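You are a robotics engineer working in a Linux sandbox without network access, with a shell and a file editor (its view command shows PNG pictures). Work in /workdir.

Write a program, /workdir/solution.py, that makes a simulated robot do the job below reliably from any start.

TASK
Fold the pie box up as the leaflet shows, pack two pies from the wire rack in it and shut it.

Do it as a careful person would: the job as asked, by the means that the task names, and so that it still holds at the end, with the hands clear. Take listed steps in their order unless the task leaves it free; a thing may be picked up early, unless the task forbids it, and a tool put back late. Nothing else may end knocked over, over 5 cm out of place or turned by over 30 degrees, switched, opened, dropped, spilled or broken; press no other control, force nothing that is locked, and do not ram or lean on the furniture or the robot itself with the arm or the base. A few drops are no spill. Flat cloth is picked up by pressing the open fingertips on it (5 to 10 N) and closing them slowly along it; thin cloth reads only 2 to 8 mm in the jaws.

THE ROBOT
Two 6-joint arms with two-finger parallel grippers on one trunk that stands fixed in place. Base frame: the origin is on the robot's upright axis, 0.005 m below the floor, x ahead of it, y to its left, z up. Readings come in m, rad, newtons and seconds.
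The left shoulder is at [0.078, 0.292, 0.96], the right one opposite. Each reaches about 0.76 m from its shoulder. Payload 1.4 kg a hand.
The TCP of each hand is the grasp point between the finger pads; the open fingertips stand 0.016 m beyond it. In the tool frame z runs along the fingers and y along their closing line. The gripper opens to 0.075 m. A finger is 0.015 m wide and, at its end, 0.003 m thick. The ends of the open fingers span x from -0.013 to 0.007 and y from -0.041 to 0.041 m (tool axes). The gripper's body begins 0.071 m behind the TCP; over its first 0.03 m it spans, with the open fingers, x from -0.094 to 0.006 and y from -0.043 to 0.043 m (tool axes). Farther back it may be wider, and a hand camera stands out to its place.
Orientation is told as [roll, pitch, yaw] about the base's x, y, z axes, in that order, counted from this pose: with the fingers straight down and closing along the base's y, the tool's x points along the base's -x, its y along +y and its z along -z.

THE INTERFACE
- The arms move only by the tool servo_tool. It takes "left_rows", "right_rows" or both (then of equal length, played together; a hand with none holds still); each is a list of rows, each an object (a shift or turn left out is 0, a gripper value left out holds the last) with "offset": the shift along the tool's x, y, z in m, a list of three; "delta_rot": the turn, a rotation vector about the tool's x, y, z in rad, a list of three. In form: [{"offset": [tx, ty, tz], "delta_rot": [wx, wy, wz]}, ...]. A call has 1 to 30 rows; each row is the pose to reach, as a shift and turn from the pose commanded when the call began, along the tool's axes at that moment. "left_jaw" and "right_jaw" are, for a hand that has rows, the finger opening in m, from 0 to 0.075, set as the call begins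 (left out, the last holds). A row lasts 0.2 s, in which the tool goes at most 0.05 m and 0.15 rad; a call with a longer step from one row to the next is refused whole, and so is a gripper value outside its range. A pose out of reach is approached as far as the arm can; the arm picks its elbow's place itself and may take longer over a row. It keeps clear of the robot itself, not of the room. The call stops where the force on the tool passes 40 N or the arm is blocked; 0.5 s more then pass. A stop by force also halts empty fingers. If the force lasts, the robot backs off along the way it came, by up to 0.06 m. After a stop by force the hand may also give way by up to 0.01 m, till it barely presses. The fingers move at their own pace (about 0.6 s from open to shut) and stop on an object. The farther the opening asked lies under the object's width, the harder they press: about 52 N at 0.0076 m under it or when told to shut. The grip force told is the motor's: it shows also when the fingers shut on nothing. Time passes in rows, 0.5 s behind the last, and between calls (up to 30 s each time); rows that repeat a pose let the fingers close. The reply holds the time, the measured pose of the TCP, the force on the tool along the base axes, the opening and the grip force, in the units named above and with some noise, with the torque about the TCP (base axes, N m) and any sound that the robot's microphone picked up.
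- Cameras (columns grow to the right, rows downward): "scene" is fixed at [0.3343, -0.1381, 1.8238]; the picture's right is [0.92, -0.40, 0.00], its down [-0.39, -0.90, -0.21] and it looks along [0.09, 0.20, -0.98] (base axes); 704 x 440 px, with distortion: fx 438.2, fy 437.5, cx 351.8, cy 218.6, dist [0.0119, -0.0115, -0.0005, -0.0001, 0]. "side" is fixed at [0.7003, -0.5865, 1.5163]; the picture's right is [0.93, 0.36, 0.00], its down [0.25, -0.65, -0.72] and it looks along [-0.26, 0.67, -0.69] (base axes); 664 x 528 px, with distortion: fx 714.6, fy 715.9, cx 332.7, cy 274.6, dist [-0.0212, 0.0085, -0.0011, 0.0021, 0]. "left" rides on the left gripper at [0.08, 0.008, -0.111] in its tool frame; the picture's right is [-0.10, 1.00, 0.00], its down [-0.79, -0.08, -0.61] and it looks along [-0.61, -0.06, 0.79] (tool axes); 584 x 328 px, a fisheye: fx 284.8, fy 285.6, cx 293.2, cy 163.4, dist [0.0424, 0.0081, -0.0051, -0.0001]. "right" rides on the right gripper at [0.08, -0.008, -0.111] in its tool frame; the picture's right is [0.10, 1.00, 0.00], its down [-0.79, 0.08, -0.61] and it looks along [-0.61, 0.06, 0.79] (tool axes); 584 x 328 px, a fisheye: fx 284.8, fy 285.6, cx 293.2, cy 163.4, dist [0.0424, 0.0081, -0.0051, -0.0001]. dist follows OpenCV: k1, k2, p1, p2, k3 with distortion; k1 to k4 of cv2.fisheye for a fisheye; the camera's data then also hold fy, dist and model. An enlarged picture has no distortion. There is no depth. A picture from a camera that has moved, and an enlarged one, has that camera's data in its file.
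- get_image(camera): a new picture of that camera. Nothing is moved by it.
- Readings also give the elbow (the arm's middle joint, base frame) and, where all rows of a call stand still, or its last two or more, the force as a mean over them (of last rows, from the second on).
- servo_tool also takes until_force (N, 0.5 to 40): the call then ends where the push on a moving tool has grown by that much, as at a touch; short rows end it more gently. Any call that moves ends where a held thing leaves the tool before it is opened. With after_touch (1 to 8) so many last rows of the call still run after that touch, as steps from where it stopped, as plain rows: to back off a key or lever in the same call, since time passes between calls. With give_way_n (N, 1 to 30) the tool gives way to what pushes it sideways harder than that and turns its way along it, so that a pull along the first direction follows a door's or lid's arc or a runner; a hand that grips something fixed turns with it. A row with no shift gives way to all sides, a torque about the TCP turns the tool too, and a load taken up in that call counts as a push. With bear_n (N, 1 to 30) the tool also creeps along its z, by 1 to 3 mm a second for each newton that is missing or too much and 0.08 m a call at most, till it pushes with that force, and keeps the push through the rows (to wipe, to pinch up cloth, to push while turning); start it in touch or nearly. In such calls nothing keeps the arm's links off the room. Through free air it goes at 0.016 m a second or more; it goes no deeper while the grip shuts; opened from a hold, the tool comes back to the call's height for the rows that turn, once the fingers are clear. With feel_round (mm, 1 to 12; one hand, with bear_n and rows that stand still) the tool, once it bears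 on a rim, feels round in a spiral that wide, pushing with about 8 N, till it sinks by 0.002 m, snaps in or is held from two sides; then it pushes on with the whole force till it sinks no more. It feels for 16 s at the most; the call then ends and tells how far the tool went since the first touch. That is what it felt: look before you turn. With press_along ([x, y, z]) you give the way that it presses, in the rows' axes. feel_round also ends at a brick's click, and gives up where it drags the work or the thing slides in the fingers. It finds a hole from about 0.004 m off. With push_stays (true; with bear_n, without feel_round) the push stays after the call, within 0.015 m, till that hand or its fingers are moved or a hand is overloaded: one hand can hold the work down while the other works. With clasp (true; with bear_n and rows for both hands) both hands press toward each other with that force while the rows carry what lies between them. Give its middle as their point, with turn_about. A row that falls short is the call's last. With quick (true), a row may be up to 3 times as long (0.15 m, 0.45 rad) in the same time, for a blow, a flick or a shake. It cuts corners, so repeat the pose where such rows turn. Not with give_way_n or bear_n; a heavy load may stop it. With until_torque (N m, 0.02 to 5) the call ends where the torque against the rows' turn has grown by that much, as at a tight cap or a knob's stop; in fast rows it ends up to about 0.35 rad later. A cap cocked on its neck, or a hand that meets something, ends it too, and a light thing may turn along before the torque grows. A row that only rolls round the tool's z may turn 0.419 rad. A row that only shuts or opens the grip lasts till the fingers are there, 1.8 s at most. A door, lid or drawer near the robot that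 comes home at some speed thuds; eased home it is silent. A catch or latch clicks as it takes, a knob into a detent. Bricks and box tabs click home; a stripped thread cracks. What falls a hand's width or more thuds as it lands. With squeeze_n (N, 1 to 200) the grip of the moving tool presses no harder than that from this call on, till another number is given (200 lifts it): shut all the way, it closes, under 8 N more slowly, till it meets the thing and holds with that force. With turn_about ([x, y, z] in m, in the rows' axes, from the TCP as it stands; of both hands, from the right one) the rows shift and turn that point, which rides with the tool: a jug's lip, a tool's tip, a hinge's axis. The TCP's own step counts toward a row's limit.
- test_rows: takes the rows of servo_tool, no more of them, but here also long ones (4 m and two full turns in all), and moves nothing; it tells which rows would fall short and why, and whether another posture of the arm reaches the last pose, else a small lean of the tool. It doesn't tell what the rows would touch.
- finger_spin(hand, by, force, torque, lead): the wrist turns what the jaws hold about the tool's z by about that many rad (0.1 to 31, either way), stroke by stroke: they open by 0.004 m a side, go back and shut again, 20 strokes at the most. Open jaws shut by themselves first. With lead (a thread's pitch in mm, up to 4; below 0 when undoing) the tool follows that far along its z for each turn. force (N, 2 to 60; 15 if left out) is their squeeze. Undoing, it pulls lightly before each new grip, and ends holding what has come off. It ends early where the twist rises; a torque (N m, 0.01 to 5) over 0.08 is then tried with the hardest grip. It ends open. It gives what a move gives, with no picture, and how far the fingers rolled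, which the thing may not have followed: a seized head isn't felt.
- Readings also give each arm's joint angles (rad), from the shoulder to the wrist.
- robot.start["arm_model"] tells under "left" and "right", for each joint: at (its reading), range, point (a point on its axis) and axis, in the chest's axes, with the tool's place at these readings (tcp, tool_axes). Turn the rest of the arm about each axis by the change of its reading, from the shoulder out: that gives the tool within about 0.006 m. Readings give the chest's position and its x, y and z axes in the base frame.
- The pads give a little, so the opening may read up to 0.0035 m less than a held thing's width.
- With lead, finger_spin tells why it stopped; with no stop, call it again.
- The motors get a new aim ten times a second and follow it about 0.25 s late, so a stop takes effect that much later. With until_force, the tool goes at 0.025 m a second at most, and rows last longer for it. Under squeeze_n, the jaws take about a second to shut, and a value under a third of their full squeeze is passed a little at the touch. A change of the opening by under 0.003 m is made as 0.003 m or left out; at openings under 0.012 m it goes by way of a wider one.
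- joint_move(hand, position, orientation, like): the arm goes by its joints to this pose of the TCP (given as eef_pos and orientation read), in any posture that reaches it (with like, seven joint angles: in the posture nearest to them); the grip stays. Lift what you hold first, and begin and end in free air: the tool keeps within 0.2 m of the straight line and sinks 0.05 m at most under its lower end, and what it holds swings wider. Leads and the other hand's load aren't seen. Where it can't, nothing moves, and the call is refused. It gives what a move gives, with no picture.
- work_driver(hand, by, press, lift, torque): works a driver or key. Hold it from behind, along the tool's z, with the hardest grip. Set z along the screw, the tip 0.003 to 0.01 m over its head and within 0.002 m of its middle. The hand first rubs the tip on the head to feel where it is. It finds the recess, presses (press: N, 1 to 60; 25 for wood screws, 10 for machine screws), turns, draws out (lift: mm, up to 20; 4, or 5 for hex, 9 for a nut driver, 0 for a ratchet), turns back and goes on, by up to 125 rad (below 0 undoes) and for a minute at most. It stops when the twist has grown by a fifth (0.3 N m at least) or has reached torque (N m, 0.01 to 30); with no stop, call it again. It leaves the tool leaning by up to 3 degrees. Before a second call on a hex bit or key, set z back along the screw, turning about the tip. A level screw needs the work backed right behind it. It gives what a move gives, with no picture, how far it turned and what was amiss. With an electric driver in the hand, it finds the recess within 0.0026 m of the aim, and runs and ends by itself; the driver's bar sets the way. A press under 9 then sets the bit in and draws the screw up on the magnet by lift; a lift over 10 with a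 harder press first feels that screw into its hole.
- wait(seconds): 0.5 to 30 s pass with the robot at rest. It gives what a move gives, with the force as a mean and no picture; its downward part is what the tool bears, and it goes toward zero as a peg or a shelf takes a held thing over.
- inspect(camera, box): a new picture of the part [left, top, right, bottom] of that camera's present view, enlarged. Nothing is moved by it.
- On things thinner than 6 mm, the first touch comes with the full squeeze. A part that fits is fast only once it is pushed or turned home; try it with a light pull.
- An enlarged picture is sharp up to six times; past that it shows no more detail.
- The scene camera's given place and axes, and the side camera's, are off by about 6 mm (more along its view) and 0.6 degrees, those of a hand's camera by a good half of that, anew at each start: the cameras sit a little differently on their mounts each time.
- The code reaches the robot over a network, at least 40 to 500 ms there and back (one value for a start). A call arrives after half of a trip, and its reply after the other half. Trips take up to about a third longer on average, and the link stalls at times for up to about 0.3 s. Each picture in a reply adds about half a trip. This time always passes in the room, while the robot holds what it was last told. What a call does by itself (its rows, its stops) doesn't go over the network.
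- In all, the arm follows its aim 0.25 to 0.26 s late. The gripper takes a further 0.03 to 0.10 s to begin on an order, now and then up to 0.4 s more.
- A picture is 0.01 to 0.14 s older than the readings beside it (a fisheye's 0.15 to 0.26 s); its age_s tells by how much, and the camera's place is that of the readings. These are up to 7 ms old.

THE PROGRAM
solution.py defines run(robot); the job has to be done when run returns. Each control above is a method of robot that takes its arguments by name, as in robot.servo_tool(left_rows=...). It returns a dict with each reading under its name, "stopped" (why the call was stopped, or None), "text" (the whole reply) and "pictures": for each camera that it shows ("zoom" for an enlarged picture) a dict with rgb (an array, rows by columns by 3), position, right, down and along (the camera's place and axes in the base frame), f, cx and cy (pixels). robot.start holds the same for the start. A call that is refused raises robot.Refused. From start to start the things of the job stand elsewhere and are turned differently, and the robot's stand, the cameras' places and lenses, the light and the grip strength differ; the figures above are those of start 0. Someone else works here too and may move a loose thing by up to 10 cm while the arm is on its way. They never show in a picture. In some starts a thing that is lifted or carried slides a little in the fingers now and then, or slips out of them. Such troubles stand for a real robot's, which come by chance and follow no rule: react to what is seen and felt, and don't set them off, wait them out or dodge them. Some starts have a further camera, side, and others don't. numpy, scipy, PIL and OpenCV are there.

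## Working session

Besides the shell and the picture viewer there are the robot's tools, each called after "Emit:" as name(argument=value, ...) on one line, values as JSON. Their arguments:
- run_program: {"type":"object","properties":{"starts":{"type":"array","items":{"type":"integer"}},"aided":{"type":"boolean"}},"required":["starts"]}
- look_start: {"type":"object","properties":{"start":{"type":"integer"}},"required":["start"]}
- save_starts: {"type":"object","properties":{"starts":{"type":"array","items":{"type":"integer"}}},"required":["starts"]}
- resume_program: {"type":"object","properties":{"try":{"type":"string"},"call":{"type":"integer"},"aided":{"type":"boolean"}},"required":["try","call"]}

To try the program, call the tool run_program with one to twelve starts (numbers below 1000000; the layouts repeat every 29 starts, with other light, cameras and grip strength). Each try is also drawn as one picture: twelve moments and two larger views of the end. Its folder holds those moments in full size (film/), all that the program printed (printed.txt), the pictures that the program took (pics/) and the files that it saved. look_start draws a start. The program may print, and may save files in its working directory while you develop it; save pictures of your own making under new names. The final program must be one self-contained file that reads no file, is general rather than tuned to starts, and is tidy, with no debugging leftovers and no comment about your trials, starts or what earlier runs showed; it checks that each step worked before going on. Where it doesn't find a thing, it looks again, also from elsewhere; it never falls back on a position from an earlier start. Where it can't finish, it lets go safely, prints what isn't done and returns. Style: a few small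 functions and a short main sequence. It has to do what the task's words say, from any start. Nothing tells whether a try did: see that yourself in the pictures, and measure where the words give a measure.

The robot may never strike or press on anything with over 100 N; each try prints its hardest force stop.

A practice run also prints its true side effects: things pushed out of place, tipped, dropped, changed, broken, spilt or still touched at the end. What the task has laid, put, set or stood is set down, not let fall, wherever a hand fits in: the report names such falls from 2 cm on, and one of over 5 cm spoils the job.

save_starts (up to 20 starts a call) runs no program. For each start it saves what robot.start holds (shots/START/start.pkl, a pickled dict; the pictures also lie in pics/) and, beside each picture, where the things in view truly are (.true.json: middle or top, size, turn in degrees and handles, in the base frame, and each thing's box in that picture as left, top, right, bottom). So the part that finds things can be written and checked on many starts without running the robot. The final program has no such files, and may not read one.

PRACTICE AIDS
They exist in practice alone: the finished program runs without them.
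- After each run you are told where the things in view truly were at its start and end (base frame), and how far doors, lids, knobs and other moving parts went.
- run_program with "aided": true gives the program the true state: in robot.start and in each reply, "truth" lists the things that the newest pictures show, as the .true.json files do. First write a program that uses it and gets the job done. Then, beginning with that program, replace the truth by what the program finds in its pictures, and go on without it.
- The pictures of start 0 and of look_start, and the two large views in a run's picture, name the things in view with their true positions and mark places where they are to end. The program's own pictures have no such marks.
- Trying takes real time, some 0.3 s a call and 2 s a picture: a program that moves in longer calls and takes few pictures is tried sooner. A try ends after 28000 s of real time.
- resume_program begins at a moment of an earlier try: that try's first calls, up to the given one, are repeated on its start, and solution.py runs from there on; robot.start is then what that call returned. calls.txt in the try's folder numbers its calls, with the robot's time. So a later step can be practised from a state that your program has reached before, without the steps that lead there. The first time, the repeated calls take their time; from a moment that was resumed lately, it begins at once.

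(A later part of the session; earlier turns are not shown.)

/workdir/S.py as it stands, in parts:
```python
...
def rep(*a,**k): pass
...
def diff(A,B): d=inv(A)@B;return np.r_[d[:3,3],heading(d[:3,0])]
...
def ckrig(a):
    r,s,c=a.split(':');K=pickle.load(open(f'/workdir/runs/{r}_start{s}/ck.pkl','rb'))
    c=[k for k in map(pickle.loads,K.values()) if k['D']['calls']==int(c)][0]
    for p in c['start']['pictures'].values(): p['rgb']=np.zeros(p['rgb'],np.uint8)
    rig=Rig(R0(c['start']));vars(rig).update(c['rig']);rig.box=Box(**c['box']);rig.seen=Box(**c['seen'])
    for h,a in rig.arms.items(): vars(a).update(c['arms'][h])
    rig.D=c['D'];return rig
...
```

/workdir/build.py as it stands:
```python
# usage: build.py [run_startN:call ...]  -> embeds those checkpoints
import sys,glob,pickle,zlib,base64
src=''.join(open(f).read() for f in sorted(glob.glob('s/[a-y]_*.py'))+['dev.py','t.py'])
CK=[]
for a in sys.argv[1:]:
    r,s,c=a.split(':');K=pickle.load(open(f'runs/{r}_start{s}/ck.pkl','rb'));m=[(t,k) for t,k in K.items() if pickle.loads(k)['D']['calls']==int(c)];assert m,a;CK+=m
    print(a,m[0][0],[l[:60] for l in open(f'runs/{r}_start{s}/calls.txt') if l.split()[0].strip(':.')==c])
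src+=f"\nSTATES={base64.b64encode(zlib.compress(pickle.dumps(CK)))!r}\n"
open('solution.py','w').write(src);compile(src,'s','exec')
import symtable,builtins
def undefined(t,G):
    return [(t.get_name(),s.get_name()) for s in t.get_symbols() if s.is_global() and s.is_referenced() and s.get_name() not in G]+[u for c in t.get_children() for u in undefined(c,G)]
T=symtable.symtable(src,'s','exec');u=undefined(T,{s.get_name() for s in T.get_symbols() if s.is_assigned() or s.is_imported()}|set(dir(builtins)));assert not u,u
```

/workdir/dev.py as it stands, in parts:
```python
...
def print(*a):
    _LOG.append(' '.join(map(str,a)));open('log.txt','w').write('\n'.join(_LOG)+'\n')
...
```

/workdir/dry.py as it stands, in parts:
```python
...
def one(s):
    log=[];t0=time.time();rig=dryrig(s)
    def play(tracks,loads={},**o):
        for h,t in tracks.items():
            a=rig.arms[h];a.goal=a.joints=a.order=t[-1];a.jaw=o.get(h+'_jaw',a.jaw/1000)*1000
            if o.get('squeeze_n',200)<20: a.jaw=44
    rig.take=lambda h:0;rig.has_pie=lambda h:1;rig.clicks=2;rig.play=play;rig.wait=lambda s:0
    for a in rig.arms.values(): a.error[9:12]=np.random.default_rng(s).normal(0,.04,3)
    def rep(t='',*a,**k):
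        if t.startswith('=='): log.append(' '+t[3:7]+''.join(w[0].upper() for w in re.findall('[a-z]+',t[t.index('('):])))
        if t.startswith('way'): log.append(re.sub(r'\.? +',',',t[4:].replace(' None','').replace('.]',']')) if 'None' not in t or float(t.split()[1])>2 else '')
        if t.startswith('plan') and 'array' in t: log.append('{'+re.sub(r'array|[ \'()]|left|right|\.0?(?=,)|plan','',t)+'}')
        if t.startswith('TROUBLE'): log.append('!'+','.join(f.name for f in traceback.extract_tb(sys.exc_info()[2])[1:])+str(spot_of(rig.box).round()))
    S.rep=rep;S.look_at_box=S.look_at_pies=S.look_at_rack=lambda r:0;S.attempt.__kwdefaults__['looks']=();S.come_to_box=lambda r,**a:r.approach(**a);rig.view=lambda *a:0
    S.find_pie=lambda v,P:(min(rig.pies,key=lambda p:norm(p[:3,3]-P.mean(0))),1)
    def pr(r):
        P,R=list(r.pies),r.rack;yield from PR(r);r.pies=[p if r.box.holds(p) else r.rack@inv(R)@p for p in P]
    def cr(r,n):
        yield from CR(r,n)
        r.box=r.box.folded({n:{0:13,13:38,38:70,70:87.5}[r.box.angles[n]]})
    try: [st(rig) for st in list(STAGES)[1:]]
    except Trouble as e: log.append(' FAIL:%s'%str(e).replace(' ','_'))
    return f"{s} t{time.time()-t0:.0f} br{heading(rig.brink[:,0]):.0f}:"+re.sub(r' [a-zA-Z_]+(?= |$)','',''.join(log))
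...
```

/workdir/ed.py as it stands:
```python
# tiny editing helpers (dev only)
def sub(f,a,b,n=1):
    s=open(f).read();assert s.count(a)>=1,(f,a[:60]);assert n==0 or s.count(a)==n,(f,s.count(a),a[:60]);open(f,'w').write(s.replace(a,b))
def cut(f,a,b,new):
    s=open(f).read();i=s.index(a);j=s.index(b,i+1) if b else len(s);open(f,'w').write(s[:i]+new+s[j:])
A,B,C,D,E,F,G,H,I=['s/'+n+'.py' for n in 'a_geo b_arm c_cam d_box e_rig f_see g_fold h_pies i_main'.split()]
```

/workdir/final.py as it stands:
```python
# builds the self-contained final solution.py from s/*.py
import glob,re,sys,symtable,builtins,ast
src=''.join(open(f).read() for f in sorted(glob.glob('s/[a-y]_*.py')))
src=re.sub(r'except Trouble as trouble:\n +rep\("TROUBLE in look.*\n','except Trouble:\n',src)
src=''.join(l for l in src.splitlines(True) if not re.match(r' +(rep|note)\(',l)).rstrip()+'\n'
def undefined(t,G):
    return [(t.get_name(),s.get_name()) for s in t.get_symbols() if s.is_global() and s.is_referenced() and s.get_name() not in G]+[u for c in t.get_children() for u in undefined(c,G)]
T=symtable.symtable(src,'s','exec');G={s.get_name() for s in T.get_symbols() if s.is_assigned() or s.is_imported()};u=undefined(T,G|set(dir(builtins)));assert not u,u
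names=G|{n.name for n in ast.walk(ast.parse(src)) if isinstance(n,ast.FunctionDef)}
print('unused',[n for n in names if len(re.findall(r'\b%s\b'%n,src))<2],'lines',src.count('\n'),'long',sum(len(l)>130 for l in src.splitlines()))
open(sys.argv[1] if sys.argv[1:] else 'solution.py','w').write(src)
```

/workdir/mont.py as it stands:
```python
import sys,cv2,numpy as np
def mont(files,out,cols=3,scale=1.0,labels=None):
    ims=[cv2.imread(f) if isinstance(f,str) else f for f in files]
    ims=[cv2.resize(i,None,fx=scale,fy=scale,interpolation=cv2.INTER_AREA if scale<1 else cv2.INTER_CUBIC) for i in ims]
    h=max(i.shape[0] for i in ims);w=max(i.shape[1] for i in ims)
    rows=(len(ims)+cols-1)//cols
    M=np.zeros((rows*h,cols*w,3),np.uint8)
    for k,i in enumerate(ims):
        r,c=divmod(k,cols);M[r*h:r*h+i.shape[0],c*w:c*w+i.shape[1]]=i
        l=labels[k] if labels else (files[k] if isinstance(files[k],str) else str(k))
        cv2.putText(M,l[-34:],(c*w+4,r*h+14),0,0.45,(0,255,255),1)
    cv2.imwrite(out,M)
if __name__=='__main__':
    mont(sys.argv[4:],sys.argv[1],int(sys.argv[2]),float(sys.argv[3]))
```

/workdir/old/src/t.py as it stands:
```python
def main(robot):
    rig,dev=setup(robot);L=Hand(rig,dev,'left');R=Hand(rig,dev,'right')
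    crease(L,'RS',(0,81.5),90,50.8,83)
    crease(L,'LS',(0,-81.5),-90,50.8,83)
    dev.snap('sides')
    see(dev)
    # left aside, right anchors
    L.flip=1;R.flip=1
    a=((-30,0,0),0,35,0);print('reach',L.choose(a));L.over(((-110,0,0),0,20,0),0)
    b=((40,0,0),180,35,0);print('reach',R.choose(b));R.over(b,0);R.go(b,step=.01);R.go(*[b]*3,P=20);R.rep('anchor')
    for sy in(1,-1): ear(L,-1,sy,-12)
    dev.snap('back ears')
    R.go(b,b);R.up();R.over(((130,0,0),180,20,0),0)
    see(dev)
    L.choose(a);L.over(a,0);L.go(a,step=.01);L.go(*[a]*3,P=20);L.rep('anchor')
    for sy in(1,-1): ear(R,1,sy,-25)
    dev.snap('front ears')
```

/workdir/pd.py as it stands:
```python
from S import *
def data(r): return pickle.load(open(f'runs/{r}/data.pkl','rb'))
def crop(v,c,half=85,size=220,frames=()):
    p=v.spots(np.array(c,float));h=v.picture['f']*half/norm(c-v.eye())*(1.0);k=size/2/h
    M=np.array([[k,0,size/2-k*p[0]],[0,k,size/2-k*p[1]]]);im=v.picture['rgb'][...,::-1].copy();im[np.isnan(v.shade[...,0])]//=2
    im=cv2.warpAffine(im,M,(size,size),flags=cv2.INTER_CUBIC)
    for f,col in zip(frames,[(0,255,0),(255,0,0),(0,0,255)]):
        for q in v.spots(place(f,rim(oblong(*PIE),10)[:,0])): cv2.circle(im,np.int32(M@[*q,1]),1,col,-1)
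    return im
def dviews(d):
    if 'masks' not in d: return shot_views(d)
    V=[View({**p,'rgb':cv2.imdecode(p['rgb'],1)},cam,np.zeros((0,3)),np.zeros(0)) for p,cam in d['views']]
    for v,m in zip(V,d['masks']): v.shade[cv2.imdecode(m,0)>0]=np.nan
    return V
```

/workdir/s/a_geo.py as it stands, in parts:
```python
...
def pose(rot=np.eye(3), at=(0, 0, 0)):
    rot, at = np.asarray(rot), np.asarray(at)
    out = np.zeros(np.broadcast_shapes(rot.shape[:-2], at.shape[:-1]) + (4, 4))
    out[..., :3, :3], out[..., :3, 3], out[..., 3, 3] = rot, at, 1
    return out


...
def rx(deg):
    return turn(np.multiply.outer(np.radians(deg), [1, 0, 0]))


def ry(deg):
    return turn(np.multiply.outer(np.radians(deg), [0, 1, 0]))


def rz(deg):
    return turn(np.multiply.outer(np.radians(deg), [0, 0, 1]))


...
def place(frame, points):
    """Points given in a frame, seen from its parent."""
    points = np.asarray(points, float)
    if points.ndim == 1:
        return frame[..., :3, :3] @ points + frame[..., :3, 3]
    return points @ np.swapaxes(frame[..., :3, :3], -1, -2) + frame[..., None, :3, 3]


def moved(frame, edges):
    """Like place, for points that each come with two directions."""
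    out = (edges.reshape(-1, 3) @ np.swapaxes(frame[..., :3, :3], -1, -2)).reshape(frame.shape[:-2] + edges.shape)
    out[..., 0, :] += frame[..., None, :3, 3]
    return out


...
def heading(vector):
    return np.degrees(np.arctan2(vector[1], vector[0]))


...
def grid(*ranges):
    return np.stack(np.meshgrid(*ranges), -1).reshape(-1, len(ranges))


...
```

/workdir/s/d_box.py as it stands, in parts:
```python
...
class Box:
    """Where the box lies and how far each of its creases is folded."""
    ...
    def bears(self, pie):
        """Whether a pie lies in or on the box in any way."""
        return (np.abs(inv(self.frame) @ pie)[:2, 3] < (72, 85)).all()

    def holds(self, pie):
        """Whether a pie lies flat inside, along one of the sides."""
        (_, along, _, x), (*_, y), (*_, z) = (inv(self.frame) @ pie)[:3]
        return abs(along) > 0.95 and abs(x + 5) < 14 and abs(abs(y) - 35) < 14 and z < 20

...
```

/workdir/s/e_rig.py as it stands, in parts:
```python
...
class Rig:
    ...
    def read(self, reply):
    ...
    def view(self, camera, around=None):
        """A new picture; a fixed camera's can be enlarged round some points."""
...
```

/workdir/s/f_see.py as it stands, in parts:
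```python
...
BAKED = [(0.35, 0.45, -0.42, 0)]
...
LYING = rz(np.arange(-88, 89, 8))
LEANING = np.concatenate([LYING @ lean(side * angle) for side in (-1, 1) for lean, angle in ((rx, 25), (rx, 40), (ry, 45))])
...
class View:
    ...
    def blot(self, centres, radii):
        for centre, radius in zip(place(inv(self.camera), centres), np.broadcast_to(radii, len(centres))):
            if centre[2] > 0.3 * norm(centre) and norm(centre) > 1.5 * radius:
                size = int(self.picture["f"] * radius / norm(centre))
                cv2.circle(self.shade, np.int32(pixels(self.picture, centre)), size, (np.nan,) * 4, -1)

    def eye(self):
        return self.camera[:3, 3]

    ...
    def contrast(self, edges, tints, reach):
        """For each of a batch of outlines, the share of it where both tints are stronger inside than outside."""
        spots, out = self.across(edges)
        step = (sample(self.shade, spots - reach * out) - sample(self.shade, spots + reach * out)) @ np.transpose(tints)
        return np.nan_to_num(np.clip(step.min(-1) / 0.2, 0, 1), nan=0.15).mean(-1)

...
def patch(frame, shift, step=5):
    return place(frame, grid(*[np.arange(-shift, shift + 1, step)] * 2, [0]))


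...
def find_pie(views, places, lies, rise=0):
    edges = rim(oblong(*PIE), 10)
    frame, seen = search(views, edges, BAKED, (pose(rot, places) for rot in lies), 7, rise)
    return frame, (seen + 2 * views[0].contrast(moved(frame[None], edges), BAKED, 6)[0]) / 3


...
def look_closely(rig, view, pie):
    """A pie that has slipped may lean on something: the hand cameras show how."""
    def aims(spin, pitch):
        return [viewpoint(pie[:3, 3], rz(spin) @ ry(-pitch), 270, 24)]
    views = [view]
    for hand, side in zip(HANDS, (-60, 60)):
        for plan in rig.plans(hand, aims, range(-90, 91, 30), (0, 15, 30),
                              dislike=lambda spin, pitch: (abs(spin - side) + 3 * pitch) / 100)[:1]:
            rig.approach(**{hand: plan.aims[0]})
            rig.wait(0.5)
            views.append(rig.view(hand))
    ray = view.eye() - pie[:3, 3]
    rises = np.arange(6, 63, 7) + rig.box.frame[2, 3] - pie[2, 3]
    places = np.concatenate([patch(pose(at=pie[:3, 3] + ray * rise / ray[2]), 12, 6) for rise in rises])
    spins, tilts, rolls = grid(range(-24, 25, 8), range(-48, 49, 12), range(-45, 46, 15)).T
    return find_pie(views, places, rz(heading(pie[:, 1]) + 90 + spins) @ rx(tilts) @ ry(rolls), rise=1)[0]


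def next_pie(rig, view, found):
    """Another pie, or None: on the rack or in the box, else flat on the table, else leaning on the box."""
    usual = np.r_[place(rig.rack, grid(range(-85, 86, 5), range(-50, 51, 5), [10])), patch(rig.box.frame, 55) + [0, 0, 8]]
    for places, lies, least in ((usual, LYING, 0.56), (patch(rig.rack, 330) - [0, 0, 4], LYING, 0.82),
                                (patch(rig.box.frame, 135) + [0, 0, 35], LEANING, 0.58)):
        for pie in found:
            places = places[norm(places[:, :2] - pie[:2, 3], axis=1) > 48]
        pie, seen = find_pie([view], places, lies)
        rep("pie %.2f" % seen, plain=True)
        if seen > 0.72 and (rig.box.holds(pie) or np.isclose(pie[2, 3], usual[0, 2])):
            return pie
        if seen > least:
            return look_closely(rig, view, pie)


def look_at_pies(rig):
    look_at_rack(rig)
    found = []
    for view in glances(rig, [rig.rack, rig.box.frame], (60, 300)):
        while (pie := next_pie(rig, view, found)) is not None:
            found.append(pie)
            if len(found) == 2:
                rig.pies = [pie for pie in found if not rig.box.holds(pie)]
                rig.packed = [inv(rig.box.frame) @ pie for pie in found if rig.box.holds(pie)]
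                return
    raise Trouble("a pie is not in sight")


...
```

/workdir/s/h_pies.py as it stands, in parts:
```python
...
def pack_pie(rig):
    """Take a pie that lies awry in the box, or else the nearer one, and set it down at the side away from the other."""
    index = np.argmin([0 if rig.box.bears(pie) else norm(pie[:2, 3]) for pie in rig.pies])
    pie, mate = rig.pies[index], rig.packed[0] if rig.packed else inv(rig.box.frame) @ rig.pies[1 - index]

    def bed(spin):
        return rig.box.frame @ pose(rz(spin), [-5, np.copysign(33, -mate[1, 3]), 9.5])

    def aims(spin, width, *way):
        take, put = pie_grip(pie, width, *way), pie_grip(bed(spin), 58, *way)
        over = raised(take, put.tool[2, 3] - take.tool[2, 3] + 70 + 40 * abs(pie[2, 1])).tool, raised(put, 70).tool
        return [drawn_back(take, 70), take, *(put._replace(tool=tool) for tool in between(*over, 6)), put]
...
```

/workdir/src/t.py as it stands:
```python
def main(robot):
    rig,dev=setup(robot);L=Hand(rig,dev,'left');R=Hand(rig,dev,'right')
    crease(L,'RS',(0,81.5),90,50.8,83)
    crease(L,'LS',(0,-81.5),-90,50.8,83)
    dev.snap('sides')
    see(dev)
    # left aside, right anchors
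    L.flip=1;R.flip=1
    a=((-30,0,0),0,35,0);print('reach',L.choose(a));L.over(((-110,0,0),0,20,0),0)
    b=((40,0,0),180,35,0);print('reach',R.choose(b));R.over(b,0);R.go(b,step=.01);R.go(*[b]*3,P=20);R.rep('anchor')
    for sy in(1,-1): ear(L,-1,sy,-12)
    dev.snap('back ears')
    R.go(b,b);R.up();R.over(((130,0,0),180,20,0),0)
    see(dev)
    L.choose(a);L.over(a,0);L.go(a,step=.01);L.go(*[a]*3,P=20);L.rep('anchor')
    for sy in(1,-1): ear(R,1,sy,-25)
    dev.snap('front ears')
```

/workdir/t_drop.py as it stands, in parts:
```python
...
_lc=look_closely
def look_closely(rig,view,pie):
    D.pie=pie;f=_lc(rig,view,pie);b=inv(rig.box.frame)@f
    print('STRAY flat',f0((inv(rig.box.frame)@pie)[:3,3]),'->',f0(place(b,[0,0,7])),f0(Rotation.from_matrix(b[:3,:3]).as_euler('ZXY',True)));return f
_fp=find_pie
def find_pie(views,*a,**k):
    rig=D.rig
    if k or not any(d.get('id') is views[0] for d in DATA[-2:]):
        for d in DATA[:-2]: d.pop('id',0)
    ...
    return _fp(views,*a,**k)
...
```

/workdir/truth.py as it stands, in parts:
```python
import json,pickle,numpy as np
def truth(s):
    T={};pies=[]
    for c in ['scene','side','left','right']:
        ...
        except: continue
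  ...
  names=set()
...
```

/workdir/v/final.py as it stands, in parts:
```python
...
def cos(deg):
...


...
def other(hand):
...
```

```bash
cd /workdir; grep -v '^rack\|^look\|^way' runs/088_start162/log.txt | sed 's/ \[.*| |e\[[^]]*\]//; s/ P\[.*//' | cut -c1-160 | tr '\n' ';' | sed 's/DROP/\nDROP/g'
```

```text
resume c936 [1 0 0] -0/0 |LS89 RS89 LF90 RF90 LB91 RB90 FW89 WT90 IW89 BW22 LW92 FL57 RW90;
DROP 95 -20 90;TRUE ['106 -20 39 y89 t41 z-2 81', '215 -6 26 y81 t0 z12 39'];pie 0.97;pie 0.44;pie 0.65;pie 0.91;STRAY flat 102 -21 35 -> 105 -23 44 -90 -36 15;== pack_pie () ck977;plan 1.43 [r, 1.43, 90, 75, -10, 1];hover 0.91 0.02 -0 -0;pie 3.5 c986 w42;set c991 w38;pie 0.97;pie 0.89;TRUE ['5 32 15 y91 t0 z1 29', '223 -8 26 y81 t0 z12 39'];
DROP 38 33 90;TRUE ['31 34 42 y90 t41 z1 83', '223 -8 26 y81 t0 z12 39'];pie 0.97;pie 0.61;STRAY flat 44 42 8 -> 29 33 46 -90 36 0;== pack_pie () ck1042;plan 0.40 [l, 0.4, -90, 75, 0, -1];hover 0.79 0.01 -2 -3;pie 5.1 c1051 w42;set c1055 w41;pie 0.97;pie 0.89;TRUE ['-6 32 15 y90 t0 z1 29', '223 -8 26 y81 t0 z12 39'];
DROP 50 -15 55;TRUE ['29 -18 42 y57 t38 z-1 85', '223 -7 26 y81 t0 z12 39'];pie 0.98;pie 0.68;STRAY flat 30 -11 8 -> 28 -19 39 -136 24 30;== pack_pie () ck1106;plan 0.40 [l, 0.4, -90, 75, 0, -1];hover 0.80 -0.04 -1 1;pie 4.0 c1116 w42;set c1120 w42;pie 0.97;pie 0.90;TRUE ['-3 30 15 y91 t0 z1 29', '223 -7 26 y81 t0 z12 39'];
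DROP 0 -62 90;TRUE ['10 -41 14 y89 t146 z-12 40', '223 -8 26 y81 t0 z12 39'];pie 0.98;pie 0.90;TRUE ['10 -41 14 y89 t146 z-12 40', '223 -8 26 y81 t0 z12 39'];NOTE c1172 ['stopped in row 6 (right hand): the held thing left the tool; the commanded pose is now the measured one'];
DROP 10 -112 20;TRUE ['13 -30 15 y83 t142 z-12 41', '221 -1 26 y82 t0 z12 39'];pie 0.98;pie 0.55;pie 0.56;pie 0.82;STRAY flat 11 -29 35 -> 13 -21 20 -94 -24 -30;== pack_pie () ck1203;TROUBLE out of reach c1203 w0;Broke off a step (pack pie): out of reach.;pie 0.97;pie 0.55;pie 0.56;pie 0.82;STRAY flat 11 -29 35 -> 10 -21 24 -94 -24 -30;== pack_pie () ck1229;TROUBLE out of reach c1229 w0;Broke off a step (pack pie): out of reach.;pie 0.98;pie 0.55;pie 0.55;pie 0.82;STRAY flat 11 -29 35 -> 12 -20 20 -94 -24 -30;== pack_pie () ck1255;TROUBLE out of reach c1255 w0;Broke off a step (pack pie): out of reach.;pie 0.98;pie 0.57;STRAY flat 11 -20 8 -> 12 -20 18 -94 -24 -30;EXC Trouble(Trouble('out of reach')) [('run', 1927), ('main', 1966), ('attempt', 1750)];END [('12 -29 15', 142), ('219 -1 26', 0)] LS89 RS89 LF90 RF90 LB91 RB90 FW89 WT91 IW88 BW24 LID-1 LW91 FL57 RW90;
```

```bash
cd /workdir && python3 - <<'EOF'
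from S import *
for d in sorted(glob.glob('runs/08[25]_*')):
    if not os.path.exists(d+'/ck.pkl'): continue
    c=re.findall(r'== pack_pie \(\) ck(\d+)',open(d+'/log.txt').read())
    if not c: continue
    r=ckrig(d[5:8]+':'+d.split('start')[1]+':'+c[-1]);r0=ckrig(d[5:8]+':'+d.split('start')[1]+':'+c[0])
    print(d[14:],*[diff(r.box.frame,p)[[0,1,3]].round().astype(int) for p in r0.pies],end='; ')
EOF
```

```text
118 [-65 189 171] [ 22 181 177]; 119 [ 161 -121 -142] [ 227  -63 -135]; 120 [ 122 -137 -148] [ 194  -86 -140]; 121 [156  65  84] [162 153  90]; 122 [311   5  89] [307  92  95]; 125 [ 332   69 -132] [ 278    1 -125]; 132 [ 97 163 157] [ 14 195 163]; 136 [ 186 -199  157] [ 103 -168  163]; 139 [ 190  -18 -147] [ 260   34 -138]; 140 [181  92  72] [161   7  78]; 141 [151 153 106] [168  67  99]; 145 [ 212  142 -176] [ 298  154 -169]; 146 [202  19  72] [179 -66  79]; 152 [161 136 105] [192  54 114]; 153 [463  27 170] [550  14 176]; 155 [ 252   67 -165] [ 169   37 -158]; 157 [166 -68  98] [ 184 -154  104]; 159 [193 -39  68] [ 156 -121   60]; 162 [230  76  73] [210  -9  80]; 171 [169  36  99] [148 122 106]; 
```

```bash
cd /workdir && (echo 'DROPS=[(150,60,80),(10,112,20),(45,-55,45),(0,-118,90),(35,-22,70,1),(0,-10,60)]'; cat t_drop.py) > t.py; python3 build.py 085:162:936; cat > dl.sh <<'EOF'
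grep -v '^rack\|^look\|^way.*None\|^Broke\|^pie 0.9[78]' runs/$1_start162/log.txt | sed 's/ \[.*| |e\[[^]]*\]//; s/ P\[.*//' | cut -c1-160 | tr '\n' ';' | sed 's/DROP/\nDROP/g'
EOF
```

```text
085:162:936 2126.9 ['936 2126.9 s wait\n']
```

Emit:
resume_program(try="085_start162", call=936, aided=true)

```text
start 162: the program ran to its end; ended at 2903 s after 363 calls; force stops 0; side effects: none; picture: runs/089_start162/film.png
truly, at the start (base frame, m): pie box middle [0.397, 0.125, 0.723], turned 18.0 degrees; pie middle [0.574, -0.165, 0.749], turned -180.0 degrees; pie box inside top [0.397, 0.126, 0.724], turned 18.0 degrees; pie middle [0.486, -0.17, 0.749], turned -173.0 degrees; pie box left side middle [0.295, 0.092, 0.723], turned to 0.0 degrees (shut 90.0, open 0.0); pie box left back ear middle [0.267, 0.182, 0.723], turned to 0.0 degrees (shut 90.0, open 0.0); pie box left front ear middle [0.324, 0.002, 0.723], turned to -0.0 degrees (shut 90.0, open 0.0); pie box back wall middle [0.369, 0.215, 0.723], turned to -0.0 degrees (shut 90.0, open 0.0); pie box front wall middle [0.426, 0.034, 0.723], turned to -0.0 degrees (shut 90.0, open 0.0); pie box wall top middle [0.435, 0.007, 0.723], turned to -0.0 degrees (shut 90.0, open 0.0); pie box inner wall middle [0.443, -0.02, 0.723], turned to -0.0 degrees (shut 90.0, open 0.0); pie box left lid wing middle [0.249, 0.274, 0.723], turned to 0.0 degrees (shut 90.0, open 0.0); pie box right side middle [0.499, 0.157, 0.723], turned to -0.0 degrees (shut 90.0, open 0.0); pie box lid middle [0.342, 0.3, 0.723], turned to 0.0 degrees (shut 90.0, open 0.0); pie box right back ear middle [0.471, 0.247, 0.723], turned to 0.0 degrees (shut 90.0, open 0.0); pie box right front ear middle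 [0.528, 0.067, 0.723], turned to -0.0 degrees (shut 90.0, open 0.0)
truly, at the end (base frame, m): pie box middle [0.408, 0.038, 0.723], turned 11.0 degrees; pie middle [0.374, 0.035, 0.737], turned -169.0 degrees; pie box inside top [0.408, 0.039, 0.724], turned 11.0 degrees; pie middle [0.437, 0.047, 0.738], turned -169.0 degrees; napkin middle [0.472, -0.472, 0.743], its own corners [[0.424, -0.504, 0.724], [0.5, -0.559, 0.727], [0.54, -0.515, 0.725], [0.448, -0.347, 0.724]], 28% lying open; pie box lid flap middle [0.361, 0.269, 0.816], turned to 56.6 degrees (shut 90.0, open 0.0); teal t-shirt middle [0.323, 0.735, 0.745], its own corners (two of the hem, then the upper outer ends) [[0.238, 0.703, 0.723], [0.315, 0.654, 0.736], [0.39, 0.655, 0.732], [0.274, 0.83, 0.722]], the middle of its top edge [0.433, 0.717, 0.735], 24% lying open; pie box left lid wing middle [0.299, 0.188, 0.789], turned to 91.4 degrees (shut 90.0, open 0.0); pie box lid middle [0.373, 0.208, 0.77], turned to -0.8 degrees (shut 90.0, open 0.0); pie box right lid wing middle [0.45, 0.219, 0.789], turned to 89.7 degrees (shut 90.0, open 0.0)
truly, parts that move: pie box left side turns from 90 (shut) to 0 (open) degrees: 0 at the start, 0 to 89.6 on the way, 89.6 at the end; pie box left back ear turns from 90 (shut) to 0 (open) degrees: 0 at the start, 0 to 90.7 on the way, 90.7 at the end; pie box left front ear turns from 90 (shut) to 0 (open) degrees: -0 at the start, -0 to 89.6 on the way, 89.6 at the end; pie box back wall turns from 90 (shut) to 0 (open) degrees: -0 at the start, -0 to 24.6 on the way, 24.6 at the end; pie box front wall turns from 90 (shut) to 0 (open) degrees: -0 at the start, -0 to 89.4 on the way, 89.4 at the end; pie box wall top turns from 90 (shut) to 0 (open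) degrees: -0 at the start, -0 to 90.5 on the way, 90.5 at the end; pie box inner wall turns from 90 (shut) to 0 (open) degrees: -0 at the start, -0 to 88.7 on the way, 88.7 at the end; pie box left lid wing turns from 90 (shut) to 0 (open) degrees: 0 at the start, 0 to 91.5 on the way, 91.4 at the end
```

```bash
cd /workdir; bash dl.sh 089
```

```text
resume c936 [1 0 0] -0/0 |LS89 RS89 LF90 RF90 LB91 RB90 FW89 WT90 IW89 BW22 LW92 FL57 RW90;
DROP 150 60 80;TRUE ['121 30 11 y81 t175 z-6 29', '217 -11 26 y79 t0 z12 39'];pie 0.99;pie 0.42;pie 0.89;STRAY flat 122 33 6 -> 119 33 21 -100 12 0;== pack_pie () ck977;plan 0.67 [l, 0.67, -90, 75, 20, -1];hover 0.56 -0.04 2 -8;pie 4.6 c987 w42;set c991 w42;pie 1.00;TRUE ['3 38 14 y92 t175 z-3 32', '224 -2 26 y81 t0 z12 39'];
DROP 10 112 20;TRUE ['16 149 11 y57 t175 z-6 29', '221 40 26 y86 t0 z12 39'];pie 0.99;pie 0.45;pie 0.96;STRAY flat 14 153 6 -> 14 149 30 -123 0 0;== pack_pie () ck1042;plan 0.22 [r, 0.22, 90, 75, 0, -1];hover 0.98 -0.00 -1 -2;pie 5.1 c1051 w41;set c1055 w41;pie 0.85;pie 0.42;pie 0.96;STRAY flat 15 153 6 -> 15 148 30 -123 0 0;== pack_pie () ck1081;plan 1.95 [r, 1.95, -90, 75, 40, 1];hover 0.83 -0.01 -1 7;pie 4.9 c1090 w41;set c1094 w41;pie 1.00;pie 0.94;TRUE ['-5 35 14 y89 t175 z-3 32', '0 -34 15 y89 t0 z1 28'];
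DROP 45 -55 45;TRUE ['-5 35 14 y89 t175 z-3 32', '18 -35 39 y44 t35 z1 77'];pie 1.00;pie 0.69;STRAY flat 24 -40 8 -> 19 -37 36 -137 36 0;== pack_pie () ck1146;plan 0.29 [l, 0.29, -90, 75, 0, -1];hover 0.71 -0.03 0 -2;pie 4.0 c1156 w42;set c1160 w42;pie 1.00;pie 0.93;TRUE ['-5 36 14 y89 t175 z-3 32', '-5 -34 15 y90 t0 z1 28'];
DROP 0 -118 90;TRUE ['-5 35 14 y89 t175 z-3 32', '5 -145 12 y71 t0 z-2 25'];pie 0.99;pie 0.46;pie 0.46;pie 0.44;pie 0.72;STRAY flat -44 51 8 -> -5 32 33 -92 0 15;== pack_pie () ck1215;plan 0.22 [r, 0.22, -90, 75, 0, 1];hover 0.99 -0.01 -2 2;pie 4.8 c1224 w42;set c1228 w42;pie 0.43;pie 0.47;pie 0.42;pie 0.56;pie 0.57;pie 0.36;pie 0.39;pie 0.47;pie 0.46;pie 0.37;pie 0.94;STRAY flat 3 -145 6 -> 5 -143 16 -109 0 -15;== pack_pie () ck1266;plan 0.85 [l, 0.85, -90, 75, 0, -1];hover 0.71 0.02 -0 -5;pie 3.3 c1276 w39;set c1280 w38;pie 1.00;pie 0.91;TRUE ['-3 -34 14 y89 t175 z-3 32', '-2 30 15 y89 t0 z1 28'];EXC IndexError('list index out of range') [('run', 1927), ('main', 1965), ('drop', 1949)];END [('-4 -34 14', 175), ('-3 30 15', 0)] LS90 RS89 LF90 RF90 LB91 RB90 FW89 WT90 IW89 BW25 LID-1 LW91 FL57 RW90;
```

```bash
cd /workdir && cat > e7.py <<'EOF'
from ed import *
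sub(F,'''    return frame, (seen + 2 * views[0].contrast(moved(frame[None], edges), BAKED, 6)[0]) / 3
''','''    return frame, (seen + 2 * np.mean([view.contrast(moved(frame[None], edges), BAKED, 6) for view in views])) / 3
''')
sub(F,'@ rx(tilts) @ ry(rolls), rise=1)[0]','@ rx(tilts) @ ry(rolls), rise=1)')
cut(F,'''    for places, lies, least in ((usual''','def look_at_pies(','''    for one in found:
        view.blot(place(one, grid([-12, 12], range(-34, 35, 17), [0])), 15)
    for places, lies, least in ((usual, LYING, 0.56), (patch(rig.rack, 330) - [0, 0, 4], LYING, 0.82),
                                (patch(rig.box.frame, 135) + [0, 0, 35], LEANING, 0.58)):
        pie, seen = find_pie([view], places, lies)
        rep("pie %.2f" % seen, plain=True)
        if seen < least:
            continue
        if seen < 0.72 or not (rig.box.holds(pie) or np.isclose(pie[2, 3], usual[0, 2])):
            pie, seen = look_closely(rig, view, pie)
        if seen > 0.5 and all(norm((pie - one)[:2, 3]) > 20 for one in found):
            return pie


''')
sub('t_drop.py','f=_lc(rig,view,pie)','f,s=_lc(rig,view,pie)')
sub('t_drop.py',"as_euler('ZXY',True)));return f","as_euler('ZXY',True)),'%.2f'%s);return f,s")
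EOF
python3 e7.py; cat > pt.py <<'EOF'
import S
from pd import *
from multiprocessing import Pool
def one(r):
    O=[]
    for i,d in enumerate(data(r)):
        B=d['box']['frame'];V=dviews(d);o=[]
        tr=' '.join('(%d %d %d t%d)'%(*t[0],t[2]) for t in d['true'])
        if d['kind']=='glance':
            class rig: box=Box(**d['box']);rack=d['rack']
            S.rep=lambda t,**k:o.append(t[5:]);S.look_closely=lambda r,v,p:(o.append('C'),(p,1))[1]
            found=[]
            while len(found)<3 and (p:=next_pie(rig,V[0],found)) is not None: found.append(p);o.append('[%d %d]'%tuple(diff(B,p)[:2]))
            O.append('%d %s %s'%(i,tr,' '.join(o)))
        if d['kind']=='stray' and 'masks' in d:
            pie=d['pie'];ray=V[0].eye()-pie[:3,3];rises=np.arange(6,63,7)+B[2,3]-pie[2,3]
            places = np.concatenate([patch(pose(at=pie[:3, 3] + ray * rise / ray[2]), 12, 6) for rise in rises])
            spins, tilts, rolls = grid(range(-24, 25, 8), range(-48, 49, 12), range(-45, 46, 15)).T;t=time.time()
            f,s=find_pie(V, places, rz(heading(pie[:, 1]) + 90 + spins) @ rx(tilts) @ ry(rolls), rise=1)
            O.append('   stray %.2f t%.0f'%(s,time.time()-t));cv2.imwrite('v/st_%s_%02d.png'%(r[:3],i),np.hstack([crop(v,f[:3,3],70,170,[f]) for v in V]))
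    return O
for O in Pool(2).imap(one,sys.argv[1:]): print('\n'.join(O).replace('\n   ',' '))
EOF
rm -f v/st_*; python3 pt.py 088_start162 089_start162; python3 - <<'EOF'
import cv2,glob,numpy as np
I=[cv2.imread(f) for f in sorted(glob.glob('/workdir/v/st_*'))];I+=[0*I[0]]*(-len(I)%3)
cv2.imwrite('/workdir/v/p.jpg',np.vstack([np.hstack(I[i:i+3]) for i in range(0,len(I),3)]))
EOF
```

```text
0 (105 -20 39 t41) (214 -5 26 t0) .97 [213 -5] .44 .65 .91 C [102 -20] .44 .47 .44 stray 0.77 t2
3 (4 32 15 t0) (223 -8 26 t0) .97 [220 -8] .89 [3 31] .41 .47 .43
4 (30 33 42 t41) (222 -7 26 t0) .98 [220 -7] .59 C [41 41] .44 .47 .44 stray 0.70 t2
7 (-6 32 15 t0) (222 -7 26 t0) .97 [221 -8] .89 [-7 32] .42 .47 .42
8 (29 -18 42 t38) (222 -7 26 t0) .97 [220 -7] .66 C [37 -17] .47 .47 .50 stray 0.79 t2
11 (-3 30 15 t0) (222 -7 26 t0) .97 [220 -7] .89 [-4 30] .43 .47 .41
12 (10 -40 14 t146) (222 -8 26 t0) .98 [220 -8] .90 [8 -43] .42 .47 .42
13 (13 -29 15 t142) (220 0 26 t0) .97 [219 -1] .55 .56 .82 C [11 -29] .43 .47 .42 stray 0.67 t2
15 (13 -29 15 t142) (220 0 26 t0) .97 [219 -1] .55 .56 .82 C [11 -29] .43 .47 .41 stray 0.65 t2
17 (13 -29 15 t142) (220 0 26 t0) .97 [218 -1] .55 .55 .82 C [11 -29] .43 .47 .41 stray 0.67 t2
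19 (13 -29 15 t142) (220 0 26 t0) .97 [218 -1] .55 .55 .81 C [11 -29] .43 .48 .42 stray 0.66 t2
0 (120 29 11 t175) (216 -11 26 t0) .98 [214 -10] .42 .87 C [121 33] .42 .47 .45 stray 0.72 t2
3 (2 38 14 t175) (224 -2 26 t0) .00 [1 40] .98 [221 -2] .44 .44 .45
4 (15 148 11 t175) (221 40 26 t0) .99 [218 39] .45 .96 C [14 152] .45 .47 .41 stray 0.86 t2
7 (16 148 11 t175) (0 -33 15 t0) .84 [-1 -32] .42 .96 C [14 152] .42 .47 .41 stray 0.88 t2
10 (-4 35 14 t175) (0 -33 15 t0) .00 [-5 36] .93 [-2 -33] .37 .47 .28
11 (-4 35 14 t175) (17 -35 39 t35) .00 [-4 38] .67 C [23 -40] .37 .48 .44 stray 0.78 t2
14 (-4 35 14 t175) (-5 -33 15 t0) .00 [-5 37] .93 [-6 -33] .38 .47 .29
15 (-4 35 14 t175) (5 -144 12 t0) .99 [-6 36] .45 .46 .44
16 (-4 35 14 t175) (5 -144 12 t0) .72 C [-43 50] .28 .53 .42 stray 0.77 t2
19 (-3 -33 14 t175) (5 -145 12 t0) .97 [-4 -33] .43 .47 .41
20 (-3 -33 14 t175) (5 -145 12 t0) .56 .57 .58 C [-14 -41] .34 .51 .35
21 (-3 -33 14 t175) (5 -145 12 t0) .97 C [11 -31] .37 .49 .46
22 (-3 -33 14 t175) (5 -145 12 t0) .95 [-4 -32] .37 .93 C [2 -145] .37 .69 .42 stray 0.85 t2
25 (-2 -34 14 t175) (-2 29 15 t0) .00 [-4 -33] .91 [-3 29] .39 .46 .31
```

View /workdir/v/p.jpg

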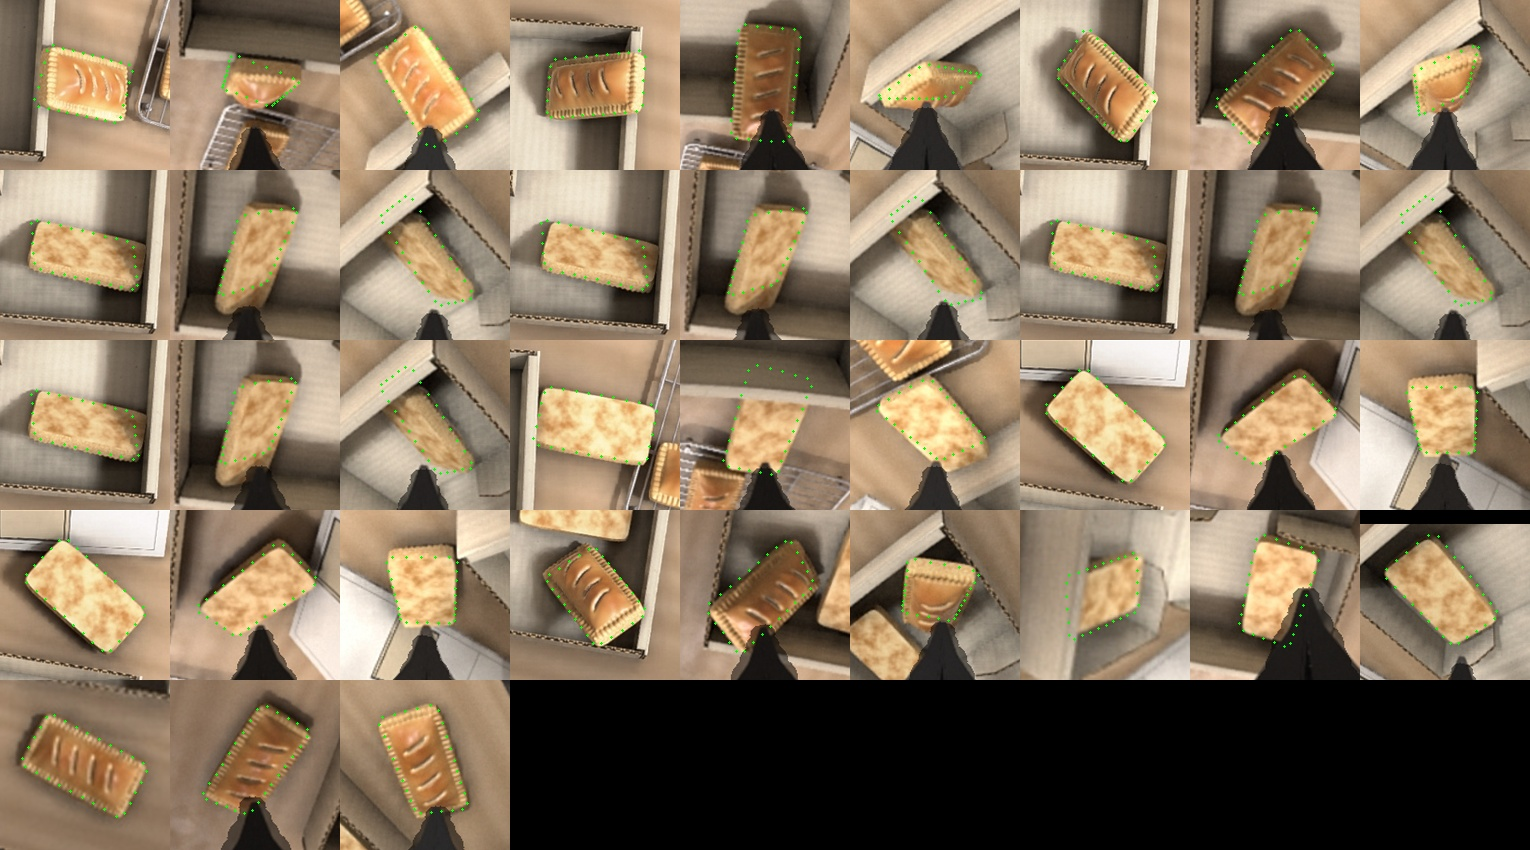

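```bash
cd /workdir && cat > e8.py <<'EOF'
from ed import *
sub(F,'ry(-pitch), 270, 24)','ry(-pitch), 270, 29)')
sub(H,'''    """Take a pie that lies awry in the box, or else the nearer one, and set it down at the side away from the other."""
    index = np.argmin([0 if rig.box.bears(pie) else norm(pie[:2, 3]) for pie in rig.pies])
''','''    """Take a pie that leans or lies awry in the box, or else the nearer one, and set it down away from the other."""
    *_, index = min((pie[2, 2] > cos(18), not rig.box.bears(pie), norm(pie[:2, 3]), i) for i, pie in enumerate(rig.pies))
''')
EOF
python3 e8.py; sed -i 's/S.find_pie=lambda v,P:/S.find_pie=lambda v,P,L:/' dry.py; timeout 560 python3 dry.py "[2,5,16,20,24,26,8,0]" > dry.out 2>&1; sed 's/^\([0-9]* t[0-9]*\).*tip_BW/\1 /' dry.out | grep -o '^[0-9]* t[0-9]*\| \(pull\|pack\|retu\|FAIL\|!\)[^ ]*' | cut -c1-40 | tr '\n' ' '; python3 final.py; cp -r s old/s_090
```

```text
2 t116  pull-0.6,[385,190,-85]{2.51[l,2.51,,[-8  pack-0.9,[385,190,-85]  pack1.3,[385,190,-97]  retu-1.5,[385,190,-97]{1.55[l,1.55,,[0. 5 t99  pull-0.2,[385,150,-85]{2.47[r,2.47,,[84  pack-0.9,[385,150,-85]  pack1.6,[385,230,-97]  retu-1.5,[385,230,-97]{-0.04[r,-0.04,,[ 16 t78  pull-0.6,[385,150,-73]{1.94[l,1.94,,[0.  pack1.0,[385,190,-97]  pack-0.4,[385,190,-97]  retu-1.5,[385,190,-97]{1.29[l,1.29,,[0. 20 t73  pack-0.7,[385,150,-73]  pack-1.0,[385,150,-73] 24 t144  pull0.9,[385,230,-85]{0.49[l,0.49,,[-84  pack-1.0,[385,230,-85]  pack-0.4,[385,230,-85]  retu-1.5,[385,230,-85]{0.10[l,0.1,,[-44 26 t122  pull-0.8,[385,110,-97]{1.39[r,1.39,,[84  pack-0.9,[385,110,-97]  pack1.5,[,360,150,-109]  retu-1.5,[,360,150,-109]{-0.27[r,-0.27, 8 t44  pack-0.9,[385,150,-85]  pack0.0,[385,150,-85] 0 t64  pack-0.8,[385,150,-85]  pack-0.0,[385,150,-85] unused ['run'] lines 1808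 long 0
```

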